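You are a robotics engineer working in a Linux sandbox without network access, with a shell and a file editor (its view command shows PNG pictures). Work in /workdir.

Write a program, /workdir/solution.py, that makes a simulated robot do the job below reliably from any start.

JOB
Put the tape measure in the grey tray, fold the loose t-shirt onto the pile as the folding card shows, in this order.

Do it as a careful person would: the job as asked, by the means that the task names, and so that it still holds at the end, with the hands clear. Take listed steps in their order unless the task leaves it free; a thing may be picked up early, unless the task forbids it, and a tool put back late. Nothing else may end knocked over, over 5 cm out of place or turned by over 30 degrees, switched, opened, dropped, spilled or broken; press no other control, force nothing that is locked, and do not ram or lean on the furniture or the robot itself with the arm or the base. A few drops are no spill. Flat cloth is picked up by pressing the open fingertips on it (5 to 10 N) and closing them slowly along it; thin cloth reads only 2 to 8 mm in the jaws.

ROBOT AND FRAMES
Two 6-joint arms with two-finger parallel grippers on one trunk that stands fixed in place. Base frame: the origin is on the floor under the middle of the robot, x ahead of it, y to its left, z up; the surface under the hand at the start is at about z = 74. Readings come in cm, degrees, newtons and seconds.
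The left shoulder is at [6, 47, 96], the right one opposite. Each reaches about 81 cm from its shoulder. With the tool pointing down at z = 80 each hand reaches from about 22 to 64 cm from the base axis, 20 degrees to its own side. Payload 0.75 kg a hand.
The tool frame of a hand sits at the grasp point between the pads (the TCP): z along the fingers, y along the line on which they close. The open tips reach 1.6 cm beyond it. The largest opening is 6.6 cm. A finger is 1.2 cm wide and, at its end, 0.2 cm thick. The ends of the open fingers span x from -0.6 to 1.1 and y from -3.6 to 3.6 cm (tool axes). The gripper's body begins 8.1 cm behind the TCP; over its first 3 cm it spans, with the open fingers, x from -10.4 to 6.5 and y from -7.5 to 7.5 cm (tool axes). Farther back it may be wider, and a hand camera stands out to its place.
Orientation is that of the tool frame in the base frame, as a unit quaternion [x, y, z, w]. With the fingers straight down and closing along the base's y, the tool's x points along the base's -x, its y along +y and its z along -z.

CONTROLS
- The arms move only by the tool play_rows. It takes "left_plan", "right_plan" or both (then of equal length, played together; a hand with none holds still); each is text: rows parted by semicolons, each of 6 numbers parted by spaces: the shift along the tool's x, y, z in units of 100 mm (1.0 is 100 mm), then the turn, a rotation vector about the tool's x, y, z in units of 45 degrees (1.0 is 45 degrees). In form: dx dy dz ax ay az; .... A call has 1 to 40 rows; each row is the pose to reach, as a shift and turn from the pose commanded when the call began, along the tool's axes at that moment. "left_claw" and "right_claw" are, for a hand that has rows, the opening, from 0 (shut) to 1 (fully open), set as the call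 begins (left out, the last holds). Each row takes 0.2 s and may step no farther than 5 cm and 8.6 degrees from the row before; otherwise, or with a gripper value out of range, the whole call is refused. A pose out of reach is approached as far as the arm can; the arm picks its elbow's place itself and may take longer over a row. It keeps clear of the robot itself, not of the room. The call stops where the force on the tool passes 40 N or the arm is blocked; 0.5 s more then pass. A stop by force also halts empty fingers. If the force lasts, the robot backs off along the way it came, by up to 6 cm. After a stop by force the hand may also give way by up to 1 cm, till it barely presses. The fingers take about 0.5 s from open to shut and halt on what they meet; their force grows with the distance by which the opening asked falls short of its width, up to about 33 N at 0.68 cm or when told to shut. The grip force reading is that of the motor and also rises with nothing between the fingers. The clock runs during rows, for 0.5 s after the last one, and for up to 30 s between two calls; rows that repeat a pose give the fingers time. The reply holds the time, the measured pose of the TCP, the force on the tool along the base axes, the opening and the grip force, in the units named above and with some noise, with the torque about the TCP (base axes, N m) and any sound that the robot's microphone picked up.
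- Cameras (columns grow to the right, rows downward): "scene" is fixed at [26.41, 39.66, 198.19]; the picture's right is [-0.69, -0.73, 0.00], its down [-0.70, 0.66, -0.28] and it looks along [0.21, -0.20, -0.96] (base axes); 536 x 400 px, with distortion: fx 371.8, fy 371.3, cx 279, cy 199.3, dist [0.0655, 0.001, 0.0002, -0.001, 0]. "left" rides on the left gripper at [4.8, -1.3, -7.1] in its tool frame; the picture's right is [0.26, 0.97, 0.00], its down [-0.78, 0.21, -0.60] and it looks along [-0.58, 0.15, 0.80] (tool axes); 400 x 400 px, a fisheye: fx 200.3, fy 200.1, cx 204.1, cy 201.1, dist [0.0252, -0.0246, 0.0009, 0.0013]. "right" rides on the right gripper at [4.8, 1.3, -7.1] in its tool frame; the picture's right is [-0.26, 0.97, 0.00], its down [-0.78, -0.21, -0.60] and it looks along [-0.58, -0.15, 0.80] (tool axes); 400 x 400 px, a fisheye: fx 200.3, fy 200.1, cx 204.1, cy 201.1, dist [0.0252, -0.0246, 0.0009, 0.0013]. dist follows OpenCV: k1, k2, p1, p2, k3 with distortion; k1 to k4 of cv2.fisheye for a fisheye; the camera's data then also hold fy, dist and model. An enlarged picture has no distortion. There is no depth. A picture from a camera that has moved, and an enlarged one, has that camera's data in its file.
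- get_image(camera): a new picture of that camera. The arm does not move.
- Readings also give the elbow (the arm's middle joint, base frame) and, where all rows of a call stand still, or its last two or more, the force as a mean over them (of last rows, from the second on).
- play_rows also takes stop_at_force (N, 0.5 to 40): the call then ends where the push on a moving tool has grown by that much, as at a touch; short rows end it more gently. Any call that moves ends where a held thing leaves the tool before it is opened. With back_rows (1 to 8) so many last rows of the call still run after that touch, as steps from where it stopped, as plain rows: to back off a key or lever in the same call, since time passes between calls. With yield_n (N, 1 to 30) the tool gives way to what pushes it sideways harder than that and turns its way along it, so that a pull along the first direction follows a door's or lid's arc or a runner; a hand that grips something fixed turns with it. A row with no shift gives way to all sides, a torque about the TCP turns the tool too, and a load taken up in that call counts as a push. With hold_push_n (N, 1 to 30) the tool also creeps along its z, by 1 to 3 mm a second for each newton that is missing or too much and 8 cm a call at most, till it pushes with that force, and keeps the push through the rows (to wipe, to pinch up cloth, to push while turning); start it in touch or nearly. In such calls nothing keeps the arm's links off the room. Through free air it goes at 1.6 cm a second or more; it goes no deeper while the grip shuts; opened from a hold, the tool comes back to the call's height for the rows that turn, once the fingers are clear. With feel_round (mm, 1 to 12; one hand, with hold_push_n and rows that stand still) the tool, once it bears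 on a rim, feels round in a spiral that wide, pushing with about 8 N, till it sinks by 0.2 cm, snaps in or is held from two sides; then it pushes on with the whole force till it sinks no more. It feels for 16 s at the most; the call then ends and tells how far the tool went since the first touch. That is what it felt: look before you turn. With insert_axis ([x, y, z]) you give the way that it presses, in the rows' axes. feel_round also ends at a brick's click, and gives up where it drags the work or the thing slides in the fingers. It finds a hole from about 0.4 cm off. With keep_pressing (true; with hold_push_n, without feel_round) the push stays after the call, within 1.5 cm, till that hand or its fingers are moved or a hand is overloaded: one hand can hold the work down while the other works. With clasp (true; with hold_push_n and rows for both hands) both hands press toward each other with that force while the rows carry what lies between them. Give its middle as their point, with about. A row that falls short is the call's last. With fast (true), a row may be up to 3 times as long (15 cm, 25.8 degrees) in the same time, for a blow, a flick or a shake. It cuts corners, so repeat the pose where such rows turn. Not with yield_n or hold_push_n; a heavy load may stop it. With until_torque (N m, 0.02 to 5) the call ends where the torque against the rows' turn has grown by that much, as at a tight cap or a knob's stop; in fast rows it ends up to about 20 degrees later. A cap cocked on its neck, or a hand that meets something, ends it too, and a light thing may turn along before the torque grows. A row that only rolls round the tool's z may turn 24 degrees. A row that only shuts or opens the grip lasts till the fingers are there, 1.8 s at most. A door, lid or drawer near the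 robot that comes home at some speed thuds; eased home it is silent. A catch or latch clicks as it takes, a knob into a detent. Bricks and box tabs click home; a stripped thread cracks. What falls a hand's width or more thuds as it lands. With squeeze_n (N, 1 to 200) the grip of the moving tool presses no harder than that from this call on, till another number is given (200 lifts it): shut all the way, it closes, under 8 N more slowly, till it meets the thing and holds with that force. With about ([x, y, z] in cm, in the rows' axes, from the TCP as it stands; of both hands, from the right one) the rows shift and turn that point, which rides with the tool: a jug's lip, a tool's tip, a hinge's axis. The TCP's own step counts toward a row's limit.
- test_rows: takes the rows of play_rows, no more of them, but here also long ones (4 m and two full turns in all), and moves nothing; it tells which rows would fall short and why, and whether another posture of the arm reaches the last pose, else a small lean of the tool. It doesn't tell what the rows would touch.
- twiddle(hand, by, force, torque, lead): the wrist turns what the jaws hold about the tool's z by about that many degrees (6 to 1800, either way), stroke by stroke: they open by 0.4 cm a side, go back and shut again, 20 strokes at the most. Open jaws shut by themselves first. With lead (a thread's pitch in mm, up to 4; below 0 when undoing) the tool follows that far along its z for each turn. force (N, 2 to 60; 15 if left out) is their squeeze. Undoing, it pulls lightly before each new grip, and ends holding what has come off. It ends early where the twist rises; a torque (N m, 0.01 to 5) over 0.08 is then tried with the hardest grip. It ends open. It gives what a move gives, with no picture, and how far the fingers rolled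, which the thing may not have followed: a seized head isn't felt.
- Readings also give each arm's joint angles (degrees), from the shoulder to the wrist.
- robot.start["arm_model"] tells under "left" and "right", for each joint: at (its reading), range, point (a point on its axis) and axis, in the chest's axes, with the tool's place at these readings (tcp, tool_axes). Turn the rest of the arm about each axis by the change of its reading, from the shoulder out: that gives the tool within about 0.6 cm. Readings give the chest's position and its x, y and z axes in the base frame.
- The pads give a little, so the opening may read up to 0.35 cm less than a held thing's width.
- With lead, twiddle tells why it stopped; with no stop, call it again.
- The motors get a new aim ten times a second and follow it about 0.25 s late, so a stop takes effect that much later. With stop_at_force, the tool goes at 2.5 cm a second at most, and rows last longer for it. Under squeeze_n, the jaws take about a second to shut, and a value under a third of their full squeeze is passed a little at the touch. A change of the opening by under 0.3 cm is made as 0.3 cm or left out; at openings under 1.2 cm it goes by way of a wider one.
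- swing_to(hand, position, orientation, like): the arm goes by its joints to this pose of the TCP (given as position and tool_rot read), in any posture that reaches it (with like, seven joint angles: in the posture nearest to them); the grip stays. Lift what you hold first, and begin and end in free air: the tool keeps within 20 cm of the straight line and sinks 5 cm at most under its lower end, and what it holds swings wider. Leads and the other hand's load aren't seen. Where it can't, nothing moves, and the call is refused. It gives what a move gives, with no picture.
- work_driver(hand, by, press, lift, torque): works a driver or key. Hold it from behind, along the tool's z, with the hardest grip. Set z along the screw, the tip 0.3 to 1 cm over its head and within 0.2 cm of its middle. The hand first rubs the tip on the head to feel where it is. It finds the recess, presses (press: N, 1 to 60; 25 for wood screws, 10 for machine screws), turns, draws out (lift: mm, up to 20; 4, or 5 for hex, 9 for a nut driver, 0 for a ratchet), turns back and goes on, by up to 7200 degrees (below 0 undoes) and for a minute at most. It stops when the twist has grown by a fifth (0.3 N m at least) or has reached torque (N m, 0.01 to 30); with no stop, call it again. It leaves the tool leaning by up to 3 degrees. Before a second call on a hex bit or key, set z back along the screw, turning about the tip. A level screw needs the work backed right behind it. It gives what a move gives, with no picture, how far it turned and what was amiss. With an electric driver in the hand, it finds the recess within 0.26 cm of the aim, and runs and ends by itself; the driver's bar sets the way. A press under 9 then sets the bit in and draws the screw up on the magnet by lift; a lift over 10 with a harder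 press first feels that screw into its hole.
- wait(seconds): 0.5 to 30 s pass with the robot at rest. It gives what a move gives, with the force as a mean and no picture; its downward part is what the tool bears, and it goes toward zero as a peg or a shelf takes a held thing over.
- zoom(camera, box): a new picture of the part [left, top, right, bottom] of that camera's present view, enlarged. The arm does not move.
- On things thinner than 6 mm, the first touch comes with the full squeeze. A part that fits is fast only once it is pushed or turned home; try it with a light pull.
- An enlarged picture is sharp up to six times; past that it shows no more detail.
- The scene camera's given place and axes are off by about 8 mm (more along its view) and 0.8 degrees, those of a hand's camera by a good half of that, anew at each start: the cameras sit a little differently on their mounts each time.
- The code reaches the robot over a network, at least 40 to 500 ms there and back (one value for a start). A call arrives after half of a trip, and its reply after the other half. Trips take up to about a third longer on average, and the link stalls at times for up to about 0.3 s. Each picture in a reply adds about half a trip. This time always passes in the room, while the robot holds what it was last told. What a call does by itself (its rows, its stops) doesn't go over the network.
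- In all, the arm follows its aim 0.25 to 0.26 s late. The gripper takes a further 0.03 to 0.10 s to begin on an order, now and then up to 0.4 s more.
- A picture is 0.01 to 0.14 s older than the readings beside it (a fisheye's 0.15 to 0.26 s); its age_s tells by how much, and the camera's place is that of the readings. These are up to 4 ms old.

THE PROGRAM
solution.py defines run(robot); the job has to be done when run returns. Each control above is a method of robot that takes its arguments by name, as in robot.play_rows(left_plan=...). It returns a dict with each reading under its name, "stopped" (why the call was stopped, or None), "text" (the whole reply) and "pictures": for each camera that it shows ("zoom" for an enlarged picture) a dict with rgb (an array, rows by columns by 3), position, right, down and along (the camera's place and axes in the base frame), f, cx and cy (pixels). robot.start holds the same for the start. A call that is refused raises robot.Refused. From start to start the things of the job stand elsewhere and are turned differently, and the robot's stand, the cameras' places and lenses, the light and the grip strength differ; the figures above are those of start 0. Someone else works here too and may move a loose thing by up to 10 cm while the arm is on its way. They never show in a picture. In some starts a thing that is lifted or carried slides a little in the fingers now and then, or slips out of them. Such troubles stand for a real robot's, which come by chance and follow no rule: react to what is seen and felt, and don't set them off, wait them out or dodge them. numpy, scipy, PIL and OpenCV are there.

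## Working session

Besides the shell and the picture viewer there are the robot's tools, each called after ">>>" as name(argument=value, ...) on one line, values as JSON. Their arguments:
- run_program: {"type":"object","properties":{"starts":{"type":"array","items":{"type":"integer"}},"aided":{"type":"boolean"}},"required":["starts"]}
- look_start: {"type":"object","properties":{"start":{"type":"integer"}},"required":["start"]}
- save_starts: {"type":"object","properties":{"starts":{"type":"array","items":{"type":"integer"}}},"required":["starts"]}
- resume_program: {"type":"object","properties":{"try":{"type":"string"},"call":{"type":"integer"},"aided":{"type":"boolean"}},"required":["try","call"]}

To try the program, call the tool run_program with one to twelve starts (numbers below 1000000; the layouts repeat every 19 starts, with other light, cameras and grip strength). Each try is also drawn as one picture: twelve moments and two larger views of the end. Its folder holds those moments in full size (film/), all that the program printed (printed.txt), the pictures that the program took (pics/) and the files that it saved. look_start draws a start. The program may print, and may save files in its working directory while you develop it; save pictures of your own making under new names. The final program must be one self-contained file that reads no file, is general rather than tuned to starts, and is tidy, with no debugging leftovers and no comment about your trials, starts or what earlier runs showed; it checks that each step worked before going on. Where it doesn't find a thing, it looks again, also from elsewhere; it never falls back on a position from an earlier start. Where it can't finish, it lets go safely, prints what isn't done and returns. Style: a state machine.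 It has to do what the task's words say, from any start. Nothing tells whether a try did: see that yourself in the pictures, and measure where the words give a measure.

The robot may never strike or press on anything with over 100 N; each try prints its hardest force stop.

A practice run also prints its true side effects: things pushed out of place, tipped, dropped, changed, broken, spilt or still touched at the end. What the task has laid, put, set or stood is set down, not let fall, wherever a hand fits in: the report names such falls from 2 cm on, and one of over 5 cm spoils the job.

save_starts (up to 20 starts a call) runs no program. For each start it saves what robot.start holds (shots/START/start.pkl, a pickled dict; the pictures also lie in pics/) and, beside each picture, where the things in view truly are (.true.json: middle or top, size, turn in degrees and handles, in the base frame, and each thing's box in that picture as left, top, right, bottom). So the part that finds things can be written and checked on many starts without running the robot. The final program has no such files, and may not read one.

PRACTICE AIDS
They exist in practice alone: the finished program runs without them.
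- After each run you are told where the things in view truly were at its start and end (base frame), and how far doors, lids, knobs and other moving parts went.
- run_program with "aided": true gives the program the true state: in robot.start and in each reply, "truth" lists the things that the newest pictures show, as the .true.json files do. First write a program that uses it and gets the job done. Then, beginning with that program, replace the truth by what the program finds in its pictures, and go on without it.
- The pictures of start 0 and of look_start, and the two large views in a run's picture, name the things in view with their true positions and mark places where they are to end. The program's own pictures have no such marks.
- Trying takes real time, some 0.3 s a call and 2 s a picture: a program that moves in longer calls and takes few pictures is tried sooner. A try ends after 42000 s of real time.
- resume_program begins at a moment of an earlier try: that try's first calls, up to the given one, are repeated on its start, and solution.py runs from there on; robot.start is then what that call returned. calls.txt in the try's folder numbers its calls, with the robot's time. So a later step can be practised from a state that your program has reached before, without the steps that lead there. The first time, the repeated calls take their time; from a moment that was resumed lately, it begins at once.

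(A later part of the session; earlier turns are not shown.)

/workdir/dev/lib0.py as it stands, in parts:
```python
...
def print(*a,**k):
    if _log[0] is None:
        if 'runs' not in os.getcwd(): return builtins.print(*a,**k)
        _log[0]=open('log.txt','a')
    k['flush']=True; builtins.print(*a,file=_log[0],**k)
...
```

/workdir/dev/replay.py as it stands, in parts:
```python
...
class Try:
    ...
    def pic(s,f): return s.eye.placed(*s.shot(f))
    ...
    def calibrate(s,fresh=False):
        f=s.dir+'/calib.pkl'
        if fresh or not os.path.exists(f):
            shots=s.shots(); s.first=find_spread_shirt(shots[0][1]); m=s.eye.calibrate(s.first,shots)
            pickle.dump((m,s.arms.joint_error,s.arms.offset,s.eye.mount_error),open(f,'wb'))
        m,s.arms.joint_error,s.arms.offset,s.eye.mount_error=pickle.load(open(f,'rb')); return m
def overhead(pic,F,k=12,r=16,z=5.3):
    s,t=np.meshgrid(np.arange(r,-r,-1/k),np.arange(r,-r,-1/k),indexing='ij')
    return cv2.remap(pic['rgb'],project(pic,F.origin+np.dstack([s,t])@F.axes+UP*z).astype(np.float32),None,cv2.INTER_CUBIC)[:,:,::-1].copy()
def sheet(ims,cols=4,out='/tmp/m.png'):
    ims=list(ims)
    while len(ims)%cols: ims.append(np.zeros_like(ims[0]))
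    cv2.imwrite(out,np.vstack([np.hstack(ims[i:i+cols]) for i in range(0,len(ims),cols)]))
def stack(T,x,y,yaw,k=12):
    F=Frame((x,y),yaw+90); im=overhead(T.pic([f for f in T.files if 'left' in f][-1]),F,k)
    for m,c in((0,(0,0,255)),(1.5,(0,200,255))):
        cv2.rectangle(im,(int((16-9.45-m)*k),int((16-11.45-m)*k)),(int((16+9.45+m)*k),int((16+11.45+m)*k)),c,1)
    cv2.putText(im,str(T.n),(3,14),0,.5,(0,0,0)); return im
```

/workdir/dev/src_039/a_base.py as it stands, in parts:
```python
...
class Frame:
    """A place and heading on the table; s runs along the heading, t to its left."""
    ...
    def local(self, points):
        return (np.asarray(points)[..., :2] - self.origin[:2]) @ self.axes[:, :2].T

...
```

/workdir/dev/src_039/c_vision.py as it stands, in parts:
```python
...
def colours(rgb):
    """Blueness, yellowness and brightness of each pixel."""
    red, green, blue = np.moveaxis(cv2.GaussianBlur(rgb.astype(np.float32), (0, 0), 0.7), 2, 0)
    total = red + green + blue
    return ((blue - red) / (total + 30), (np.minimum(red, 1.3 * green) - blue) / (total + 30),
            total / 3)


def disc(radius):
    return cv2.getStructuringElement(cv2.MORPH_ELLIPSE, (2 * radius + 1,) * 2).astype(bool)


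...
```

```bash
cd /workdir; sed -n 20,80p dev/replay.py; ls runs/040_start123 runs/040_start123/film; ls runs/040_start123/pics | tail -30 | tr '\n' ' '
cat > /tmp/st.py <<'E'
exec(open('/workdir/dev/replay.py').read())
P={115:(40.8,47.0,-79,50.6,48.8),116:(42.1,44.8,-91,50.5,43.4),117:(45.1,48.4,-95,54.1,48.4),118:(40.6,48.6,-74,50.1,51.2),119:(43.0,49.2,-74,52.3,50.7),120:(48.4,49.7,-69,57.0,53.8),121:(40.9,45.4,-96,51.1,43.8),122:(42.2,46.5,-91,50.8,46.0),123:(42.6,45.2,-89,52.3,45.1),124:(40.6,46.4,-103,50.0,44.8)}
ims=[]
for n,p in P.items():
    T=Try('040',n); ok=T.calibrate(); ims.append(stack(T,*p[:3])); print(n,ok,'neck',Frame(p[:2],p[2]+90).local(p[3:]))
sheet(ims,4)
E
timeout 550 python3 /tmp/st.py
```

```text
    def pic(s,f): return s.eye.placed(*s.shot(f))
    def shots(s): return [s.shot(f) for f in s.files[:9]]
    def calibrate(s,fresh=False):
        f=s.dir+'/calib.pkl'
        if fresh or not os.path.exists(f):
            shots=s.shots(); s.first=find_spread_shirt(shots[0][1]); m=s.eye.calibrate(s.first,shots)
            pickle.dump((m,s.arms.joint_error,s.arms.offset,s.eye.mount_error),open(f,'wb'))
        m,s.arms.joint_error,s.arms.offset,s.eye.mount_error=pickle.load(open(f,'rb')); return m
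def overhead(pic,F,k=12,r=16,z=5.3):
    s,t=np.meshgrid(np.arange(r,-r,-1/k),np.arange(r,-r,-1/k),indexing='ij')
    return cv2.remap(pic['rgb'],project(pic,F.origin+np.dstack([s,t])@F.axes+UP*z).astype(np.float32),None,cv2.INTER_CUBIC)[:,:,::-1].copy()
def sheet(ims,cols=4,out='/tmp/m.png'):
    ims=list(ims)
    while len(ims)%cols: ims.append(np.zeros_like(ims[0]))
    cv2.imwrite(out,np.vstack([np.hstack(ims[i:i+cols]) for i in range(0,len(ims),cols)]))
def stack(T,x,y,yaw,k=12):
    F=Frame((x,y),yaw+90); im=overhead(T.pic([f for f in T.files if 'left' in f][-1]),F,k)
    for m,c in((0,(0,0,255)),(1.5,(0,200,255))):
        cv2.rectangle(im,(int((16-9.45-m)*k),int((16-11.45-m)*k)),(int((16+9.45+m)*k),int((16+11.45+m)*k)),c,1)
    cv2.putText(im,str(T.n),(3,14),0,.5,(0,0,0)); return im
runs/040_start123:
calls.txt
film
film.png
pics
printed.txt
solution.py

runs/040_start123/film:
00_0s.png
01_20s.png
02_44s.png
03_55s.png
04_76s.png
05_92s.png
06_111s.png
07_135s.png
08_160s.png
09_182s.png
10_215s.png
11_247s.png
106_zoom.json 106_zoom.png 116_zoom.json 116_zoom.png 119_left.json 119_left.png 129_left.json 129_left.png 132_zoom.json 132_zoom.png 144_left.json 144_left.png 145_right.json 145_right.png 149_left.json 149_left.png 150_right.json 150_right.png 153_left.json 153_left.png 154_right.json 154_right.png 162_left.json 162_left.png 165_left.json 165_left.png 174_left.json 174_left.png 178_right.json 178_right.png 115 True neck [ 9.96 -0.1 ]
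116 True neck [ 8.42 -1.25]
117 True neck [8.97 0.78]
118 True neck [ 9.85 -0.12]
119 True neck [ 9.35 -1.12]
120 True neck [9.5  0.75]
121 True neck [10.31 -0.53]
122 True neck [ 8.61 -0.35]
123 True neck [ 9.7  -0.27]
124 True neck [9.52 0.56]
```

View /tmp/m.png

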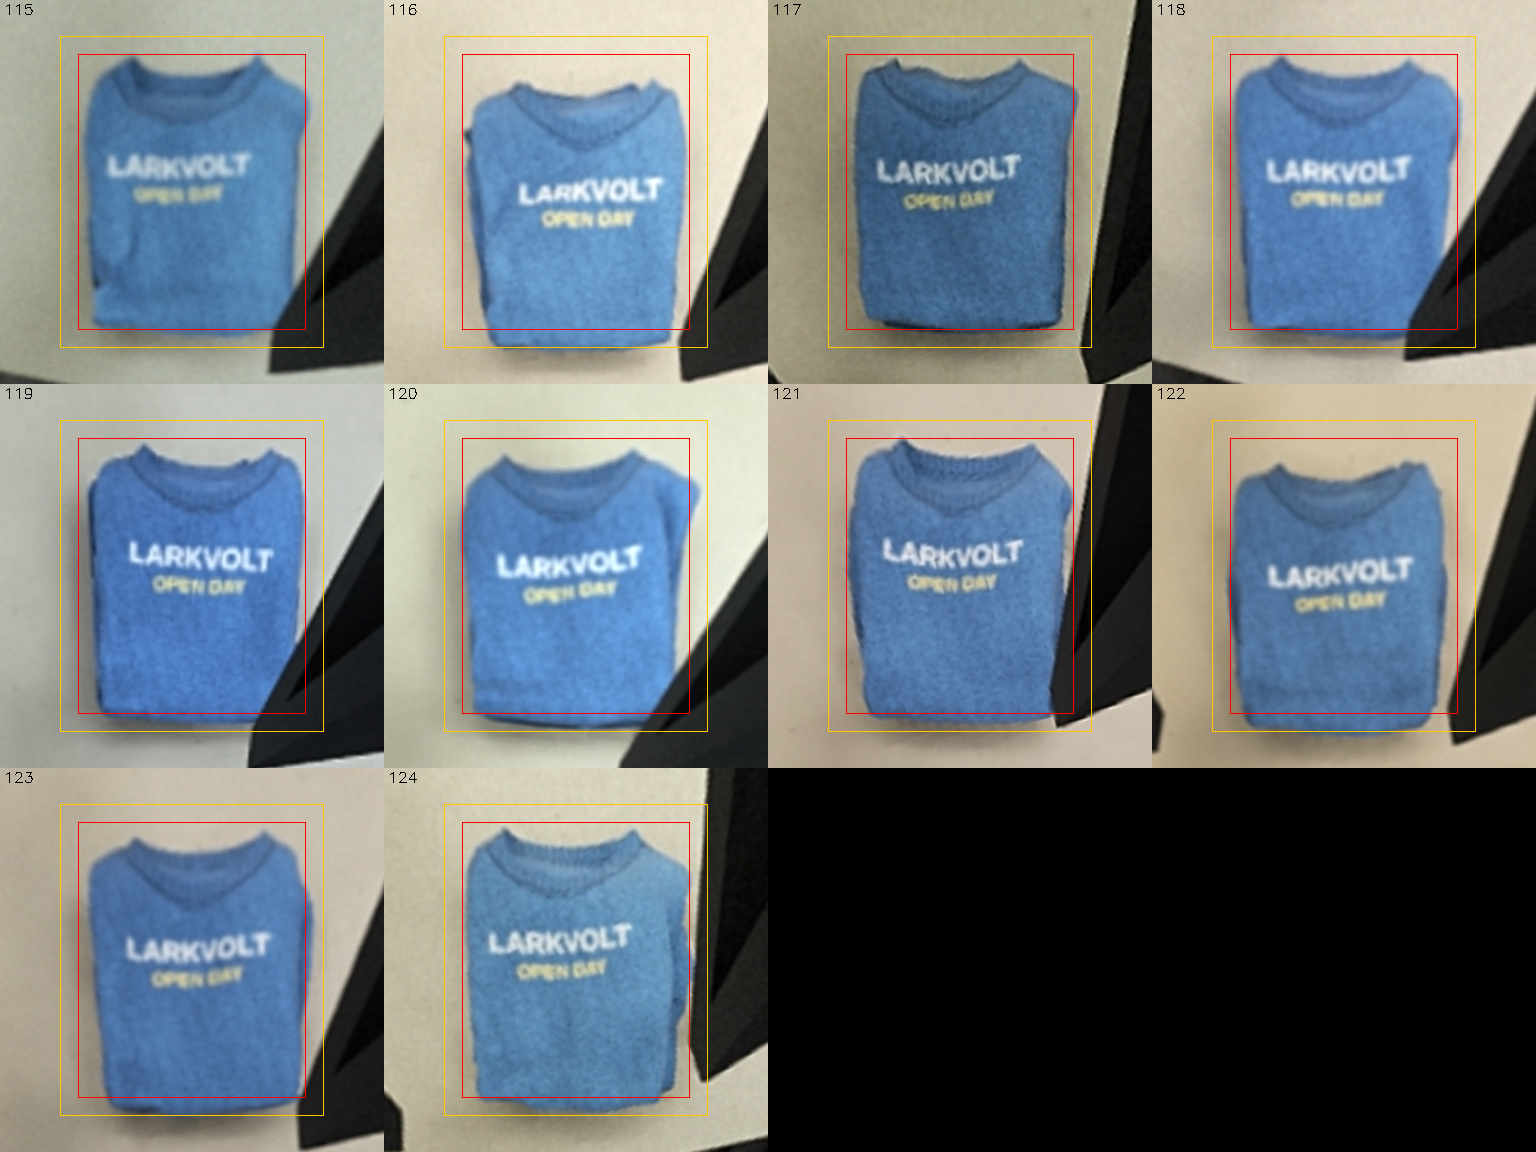

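```bash
cd /workdir; cat > /tmp/me.py <<'E'
exec(open('/workdir/dev/replay.py').read())
P={115:(40.8,47.0,-79,50.6,48.8),116:(42.1,44.8,-91,50.5,43.4),117:(45.1,48.4,-95,54.1,48.4),118:(40.6,48.6,-74,50.1,51.2),119:(43.0,49.2,-74,52.3,50.7),120:(48.4,49.7,-69,57.0,53.8),121:(40.9,45.4,-96,51.1,43.8),122:(42.2,46.5,-91,50.8,46.0),123:(42.6,45.2,-89,52.3,45.1),124:(40.6,46.4,-103,50.0,44.8)}
k=12; ims=[]
for n,p in P.items():
    T=Try('040',n); T.calibrate(); F=Frame(p[:2],p[2]+90)
    im=overhead(T.pic([f for f in T.files if 'left' in f][-1]),F,k)
    b,_,l=colours(im[:,:,::-1]); m=ndimage.binary_opening((b>.12)&(l>50),disc(2))
    lab,c=ndimage.label(m); m=lab==np.argmax(np.bincount(lab.ravel())[1:])+1
    r,c=np.nonzero(m); s,t=16-r/k,16-c/k
    nk=F.local(p[3:]); mid=abs(t-nk[1])<.6
    print(n,'beyond pile: collar %.1f fold %.1f left %.1f right %.1f'%(s.max()-11.45,-s.min()-11.45,t.max()-9.45,-t.min()-9.45),
      'size %.1f x %.1f'%(np.ptp(s),np.ptp(t)),'| neck seen %.1f true %.1f'%(s[mid].max(),nk[0]))
    fs=[f for f in T.files if 'left' in f][-4:]
    if n in (116,120,122,124):
        print(fs)
E
python3 /tmp/me.py; for n in 119 124; do echo == $n; grep -n -i "stop\|force" runs/040_start$n/calls.txt | grep -v "stop_at_force" | cut -c1-230 | head -8; done; head -5 runs/040_start119/calls.txt | cut -c1-200
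python3 - <<'E'
import cv2,numpy as np,glob
ims=[]
for n in (115,116,120,122,123,124):
    f=sorted(glob.glob(f'/workdir/runs/040_start{n}/film/*.png'))[-1]; im=cv2.imread(f); print(n,im.shape)
print(cv2.imread('/workdir/runs/040_start124/film.png').shape)
E
```

```text
115 beyond pile: collar -0.4 fold 0.5 left -0.5 right 0.1 size 23.0 x 18.4 | neck seen 9.6 true 10.0
116 beyond pile: collar -2.6 fold 1.6 left -0.4 right -0.5 size 21.9 x 18.0 | neck seen 7.7 true 8.4
['154_left', '163_left', '166_left', '175_left']
117 beyond pile: collar -0.9 fold 0.1 left -0.8 right 0.1 size 22.2 x 18.2 | neck seen 9.3 true 9.0
118 beyond pile: collar -0.4 fold 0.6 left -0.5 right -0.0 size 23.1 x 18.3 | neck seen 9.4 true 9.8
119 beyond pile: collar -0.7 fold 0.8 left -0.8 right -0.2 size 23.0 x 17.9 | neck seen 9.1 true 9.4
120 beyond pile: collar -1.3 fold 1.1 left -0.0 right 0.6 size 22.8 x 19.5 | neck seen 8.7 true 9.5
['162_left', '165_left', '174_left', '183_left']
121 beyond pile: collar -0.3 fold 0.6 left -0.3 right -0.3 size 23.2 x 18.3 | neck seen 9.8 true 10.3
122 beyond pile: collar -2.4 fold 1.6 left -0.0 right -1.1 size 22.2 x 17.8 | neck seen 7.6 true 8.6
['155_left', '164_left', '168_left', '177_left']
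123 beyond pile: collar -1.1 fold 1.5 left -1.0 right 0.5 size 23.2 x 18.3 | neck seen 8.8 true 9.7
124 beyond pile: collar -0.9 fold 1.1 left -0.4 right 0.1 size 23.1 x 18.5 | neck seen 9.2 true 9.5
['163_left', '166_left', '175_left', '184_left']
== 119
== 124
1 2.6 s play_rows
2 2.8 s zoom
3 6.0 s play_rows
4 6.9 s play_rows
5 7.2 s get_image
115 (400, 640, 3)
116 (400, 640, 3)
120 (400, 640, 3)
122 (400, 640, 3)
123 (400, 640, 3)
124 (400, 640, 3)
(1000, 1280, 3)
```

View /workdir/runs/040_start124/film.png

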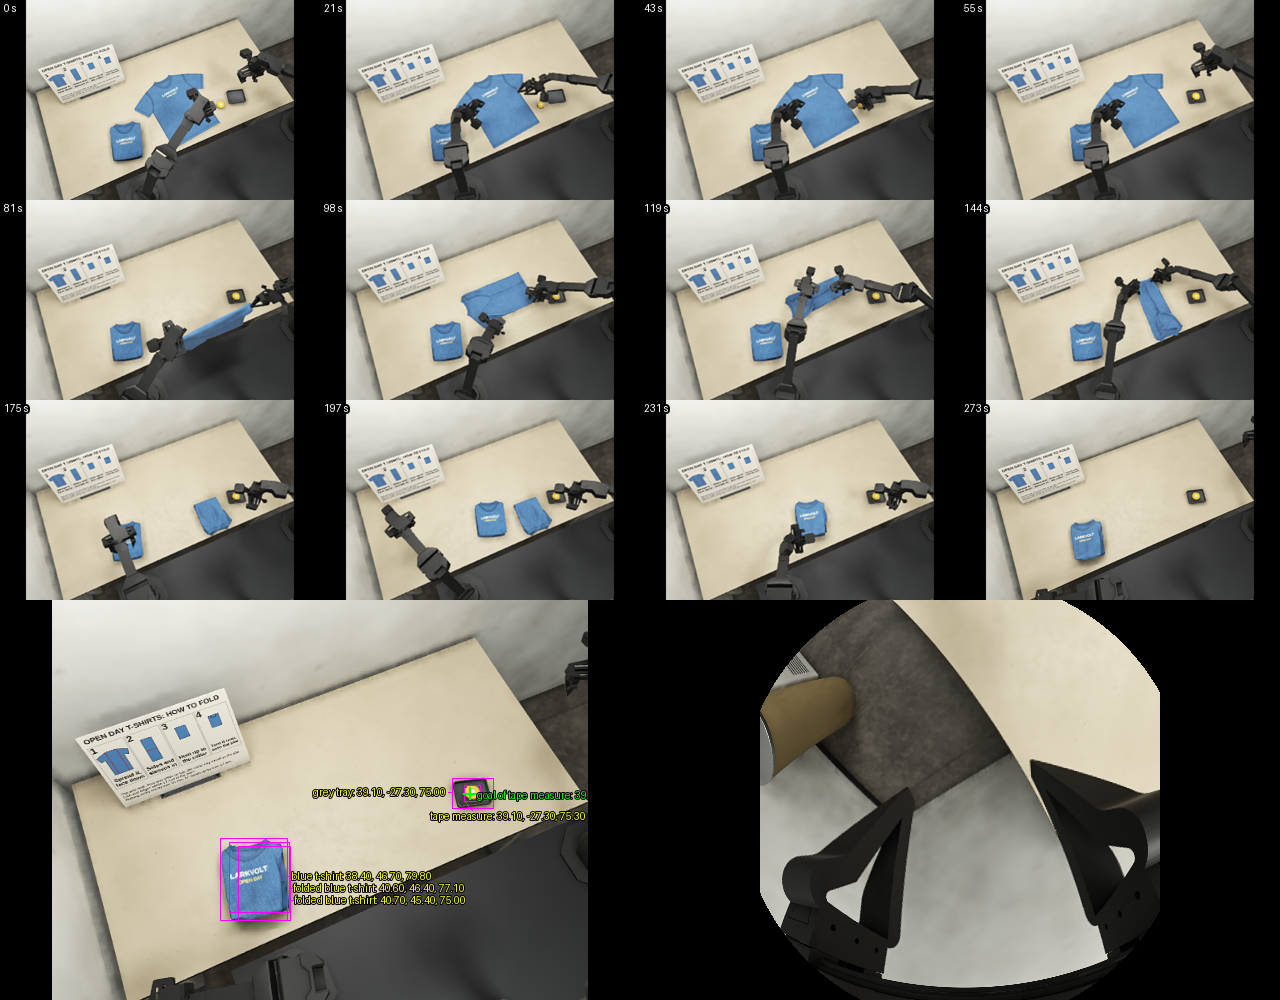

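```bash
cd /workdir; for n in 115 119 120 121 124; do awk '{print $4}' runs/040_start$n/calls.txt > /tmp/c$n; done; for n in 119 120 121 124; do echo "== $n: $(diff /tmp/c115 /tmp/c$n | grep -v '^[<>-]' | tr '\n' ' ')"; done; grep -v play_rows runs/040_start115/calls.txt | awk '{printf "%s:%s ",$1,$4}'; echo; grep -v play_rows runs/040_start119/calls.txt | awk '{printf "%s:%s ",$1,$4}'; echo;  grep -v play_rows runs/040_start124/calls.txt | awk '{printf "%s:%s ",$1,$4}'; echo; cmp solution.py runs/040_start124/solution.py && echo "solution.py is the tested file"; wc -l solution.py; grep -n -i "truth\|open(\|pickle\|imwrite\|debug\|trial\|start [0-9]\|note(" solution.py; grep -n "print(" solution.py
python3 - <<'E'
import cv2,numpy as np,glob
ims=[]
for n in range(115,125):
    im=cv2.imread(sorted(glob.glob(f'/workdir/runs/040_start{n}/film/*.png'))[-1])
    b=im.astype(int); m=((b[...,0]-b[...,2])>35); m[:205]=0
    r,c=np.nonzero(m); y,x=int(np.median(r)),int(np.median(c))
    o=cv2.resize(im[y-55:y+55,x-50:x+50],None,fx=3,fy=3,interpolation=cv2.INTER_CUBIC); cv2.putText(o,str(n),(3,14),0,.5,(0,0,0)); ims.append(o)
cv2.imwrite('/tmp/e.png',np.vstack([np.hstack(ims[:5]),np.hstack(ims[5:])]))
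E
```

```text
== 119: 46a47,50 
== 120: 147a148,155 
== 121: 147a148,155 
== 124: 104a105 134a136,143 
2:zoom 5:get_image 6:get_image 9:get_image 10:get_image 13:get_image 14:get_image 17:get_image 18:get_image 21:get_image 26:get_image 37:get_image 39:zoom 47:get_image 53:zoom 64:zoom 72:zoom 85:zoom 93:zoom 96:get_image 105:get_image 107:zoom 118:get_image 119:get_image 122:get_image 123:get_image 126:get_image 127:get_image 134:get_image 137:get_image 145:get_image 148:get_image 
2:zoom 5:get_image 6:get_image 9:get_image 10:get_image 13:get_image 14:get_image 17:get_image 18:get_image 21:get_image 26:get_image 37:get_image 39:zoom 51:get_image 57:zoom 68:zoom 76:zoom 89:zoom 97:zoom 100:get_image 109:get_image 111:zoom 122:get_image 123:get_image 126:get_image 127:get_image 130:get_image 131:get_image 138:get_image 141:get_image 149:get_image 152:get_image 
2:zoom 5:get_image 6:get_image 9:get_image 10:get_image 13:get_image 14:get_image 17:get_image 18:get_image 21:get_image 26:get_image 37:get_image 39:zoom 47:get_image 53:zoom 64:zoom 72:zoom 85:zoom 93:zoom 96:get_image 106:get_image 108:zoom 119:get_image 120:get_image 123:get_image 124:get_image 127:get_image 128:get_image 135:get_image 138:get_image 146:get_image 154:get_image 157:get_image 
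solution.py is the tested file
1276 solution.py
749:                print(f"Stopped in {state.__name__}: {reason}")
751:        print("Not done: " + "; ".join(self.undone.values()) if self.undone else "Done.")
numpy/_core/fromnumeric.py:3860: RuntimeWarning: Mean of empty slice.
  return _methods._mean(a, axis=axis, dtype=dtype,
numpy/_core/_methods.py:144: RuntimeWarning: invalid value encountered in scalar divide
  ret = ret.dtype.type(ret / rcount)
Traceback (most recent call last):
  File "<stdin>", line 6, in <module>
ValueError: cannot convert float NaN to integer
```

View /tmp/e.png

```text
The path /tmp/e.png does not exist. Please provide a valid path.
```

```bash
cd /workdir; python3 - <<'E'
import cv2,numpy as np,glob
ims=[]
for n in range(115,125):
    im=cv2.imread(f'/workdir/runs/040_start{n}/film.png')[600:,:640]
    raw=cv2.imread(sorted(glob.glob(f'/workdir/runs/040_start{n}/film/*.png'))[-1])
    b=raw.astype(int); m=((b[...,0]-b[...,2])>35); m[:205]=0
    src=raw if m.sum()>800 else im
    b=src.astype(int); m=((b[...,0]-b[...,2])>25)&(b[...,1]>b[...,2])
    from scipy import ndimage
    m=ndimage.binary_closing(m,iterations=3); lab,c=ndimage.label(m); m=lab==np.argmax(np.bincount(lab.ravel())[1:])+1
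    r,c=np.nonzero(m); y,x=int(np.median(r)),int(np.median(c)); src=np.pad(src,((60,60),(60,60),(0,0)))
    o=cv2.resize(src[y+5:y+115,x+10:x+110],None,fx=3,fy=3,interpolation=cv2.INTER_CUBIC); cv2.putText(o,str(n),(3,14),0,.5,(0,0,255)); ims.append(o)
cv2.imwrite('/tmp/e.png',np.vstack([np.hstack(ims[:5]),np.hstack(ims[5:])]))
E
sed -n 39,53p runs/040_start119/calls.txt | tr '\n' ';'; echo; sed -n 39,48p runs/040_start115/calls.txt | tr '\n' ';'; echo; sed -n 96,107p runs/040_start124/calls.txt | tr '\n' ';'; echo; grep -n "def spread_face_down" -A32 solution.py
```

```text
39 61.8 s zoom;40 65.0 s play_rows;41 66.1 s play_rows;42 67.5 s play_rows;43 69.6 s play_rows;44 70.7 s play_rows;45 72.6 s play_rows;46 73.6 s play_rows;47 75.6 s play_rows;48 77.3 s play_rows;49 78.7 s play_rows;50 79.7 s play_rows;51 79.9 s get_image;52 84.2 s play_rows;53 89.8 s play_rows;
39 50.1 s zoom;40 52.9 s play_rows;41 53.9 s play_rows;42 55.1 s play_rows;43 57.0 s play_rows;44 62.5 s play_rows;45 64.2 s play_rows;46 65.0 s play_rows;47 65.2 s get_image;48 69.3 s play_rows;
96 176.1 s get_image;97 178.3 s play_rows;98 179.5 s play_rows;99 180.7 s play_rows;100 182.5 s play_rows;101 184.5 s play_rows;102 189.4 s play_rows;103 191.0 s play_rows;104 192.9 s play_rows;105 193.9 s play_rows;106 194.1 s get_image;107 196.8 s play_rows;
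1005:    def spread_face_down(self):
1006-        """Lift the shirt by the line of its first side fold and lay it crosswise, face down with that side in."""
1007-        arms = self.arms
1008-        self.see_spread_shirt()
1009-        shirt, at_hem, at_top = self.shirt, self.STRIP_WIDTHS[0] / 2 + 2.3, self.STRIP_WIDTHS[1] / 2 - 0.1
1010-        poses = {"left": arms.level("left", shirt.point(shoulder_line(at_top) - 1.8, at_top), shirt.heading + 90),
1011-                 "right": self.astride("right", shirt.point(0, at_hem), shirt.heading + 8, OPEN, 5.5, 5, -90)}
1012-        if not self.pinch(poses, {"left": 4.0, "right": OPEN}, 0.205):
1013-            return self.put_back(poses, self.spread_face_down)
1014-        left, right = arms.tip("left"), arms.tip("right")
1015-        arms.shift({"left": UP * 4, "right": UP * 7 + toward(shirt.heading) * 5}, step=3.0)
1016-        if not (self.holding() and self.is_bare(shirt.point(2.5, at_hem + 1.5))):
1017-            return self.put_back(poses, self.spread_face_down)
1018-        span, y = np.linalg.norm(left - right), self.lane()
1019-
1020-        def carry(*stations, step):
1021-            self.carry({h: [(at(place + toward(heading) * SIDE[h] * span / 2, TABLE + height),
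1022-                             pointing(heading) if h == "left" else pointing(heading, slope, -90))
1023-                            for place, height, heading, slope in stations] for h in HANDS}, step)
1024-
1025-        carry(((left + right) / 2 + vec(-3, -4, 0), 17, shirt.heading + 6, 20), (vec(38, y + 4, 0), 33, 40, 30),
1026-              (vec(28, y, 0), 39, 78, 35), (vec(20.5, y, 0), 39, 90, 35), step=4.5)
1027-        carry(*[(vec(x, y, 0), height, 90, 35) for x, height in
1028-                ((21, 31), (31, 29.5), (41, 22), (55, 10), (59, 4.5), (63, 2.5))], step=3.2)
1029-        self.let_go({"left": 60, "right": -90}, 2.0, 3.0, 3.0)
1030-        self.expected = Cloth(Frame(vec(58, y - 21.5), 92), one_side_in, vec(*self.STRIP_WIDTHS) / 2, 0.6)
1031-        return self.inspect_shirt
1032-
1033-    def fold_near_side(self):
1034-        """Fold the other side in, by its cuff and its corner of the hem."""
1035-        shirt = self.expected = self.shirt
1036-
1037-        def corner(outward):
```

View /tmp/e.png

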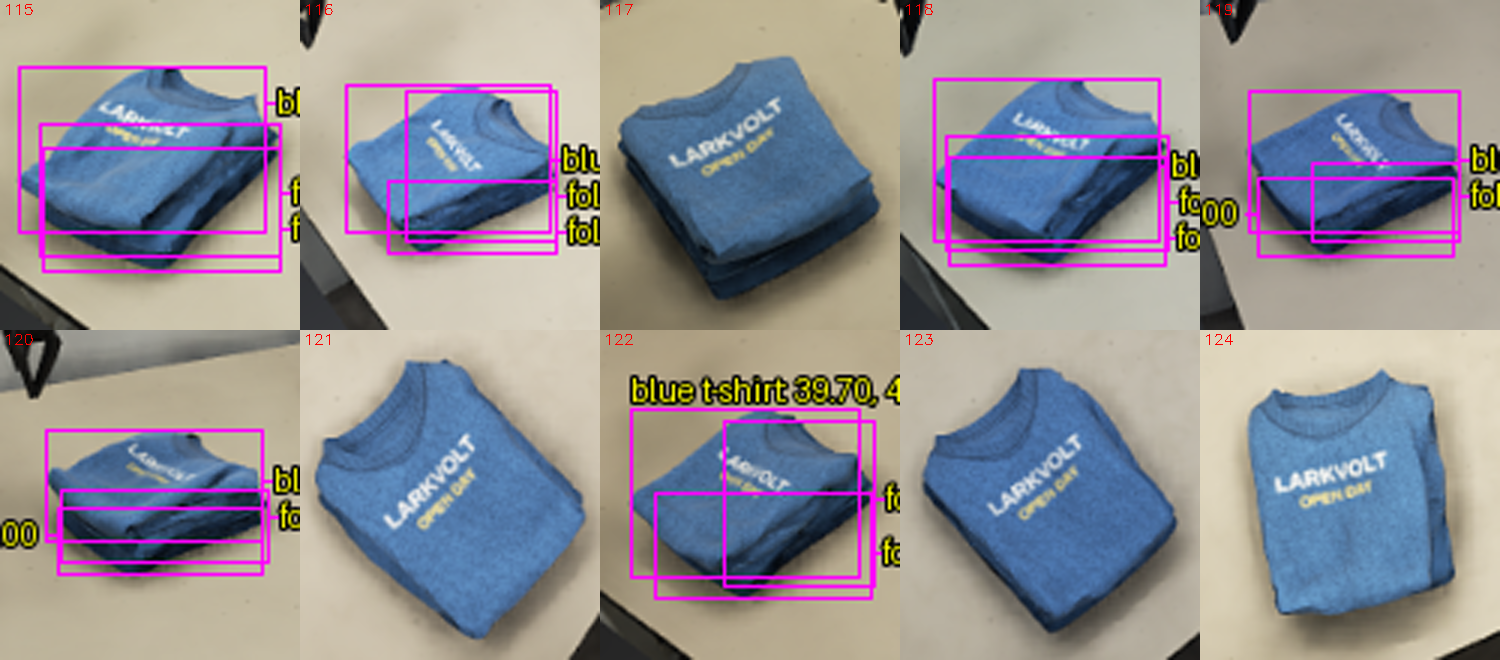

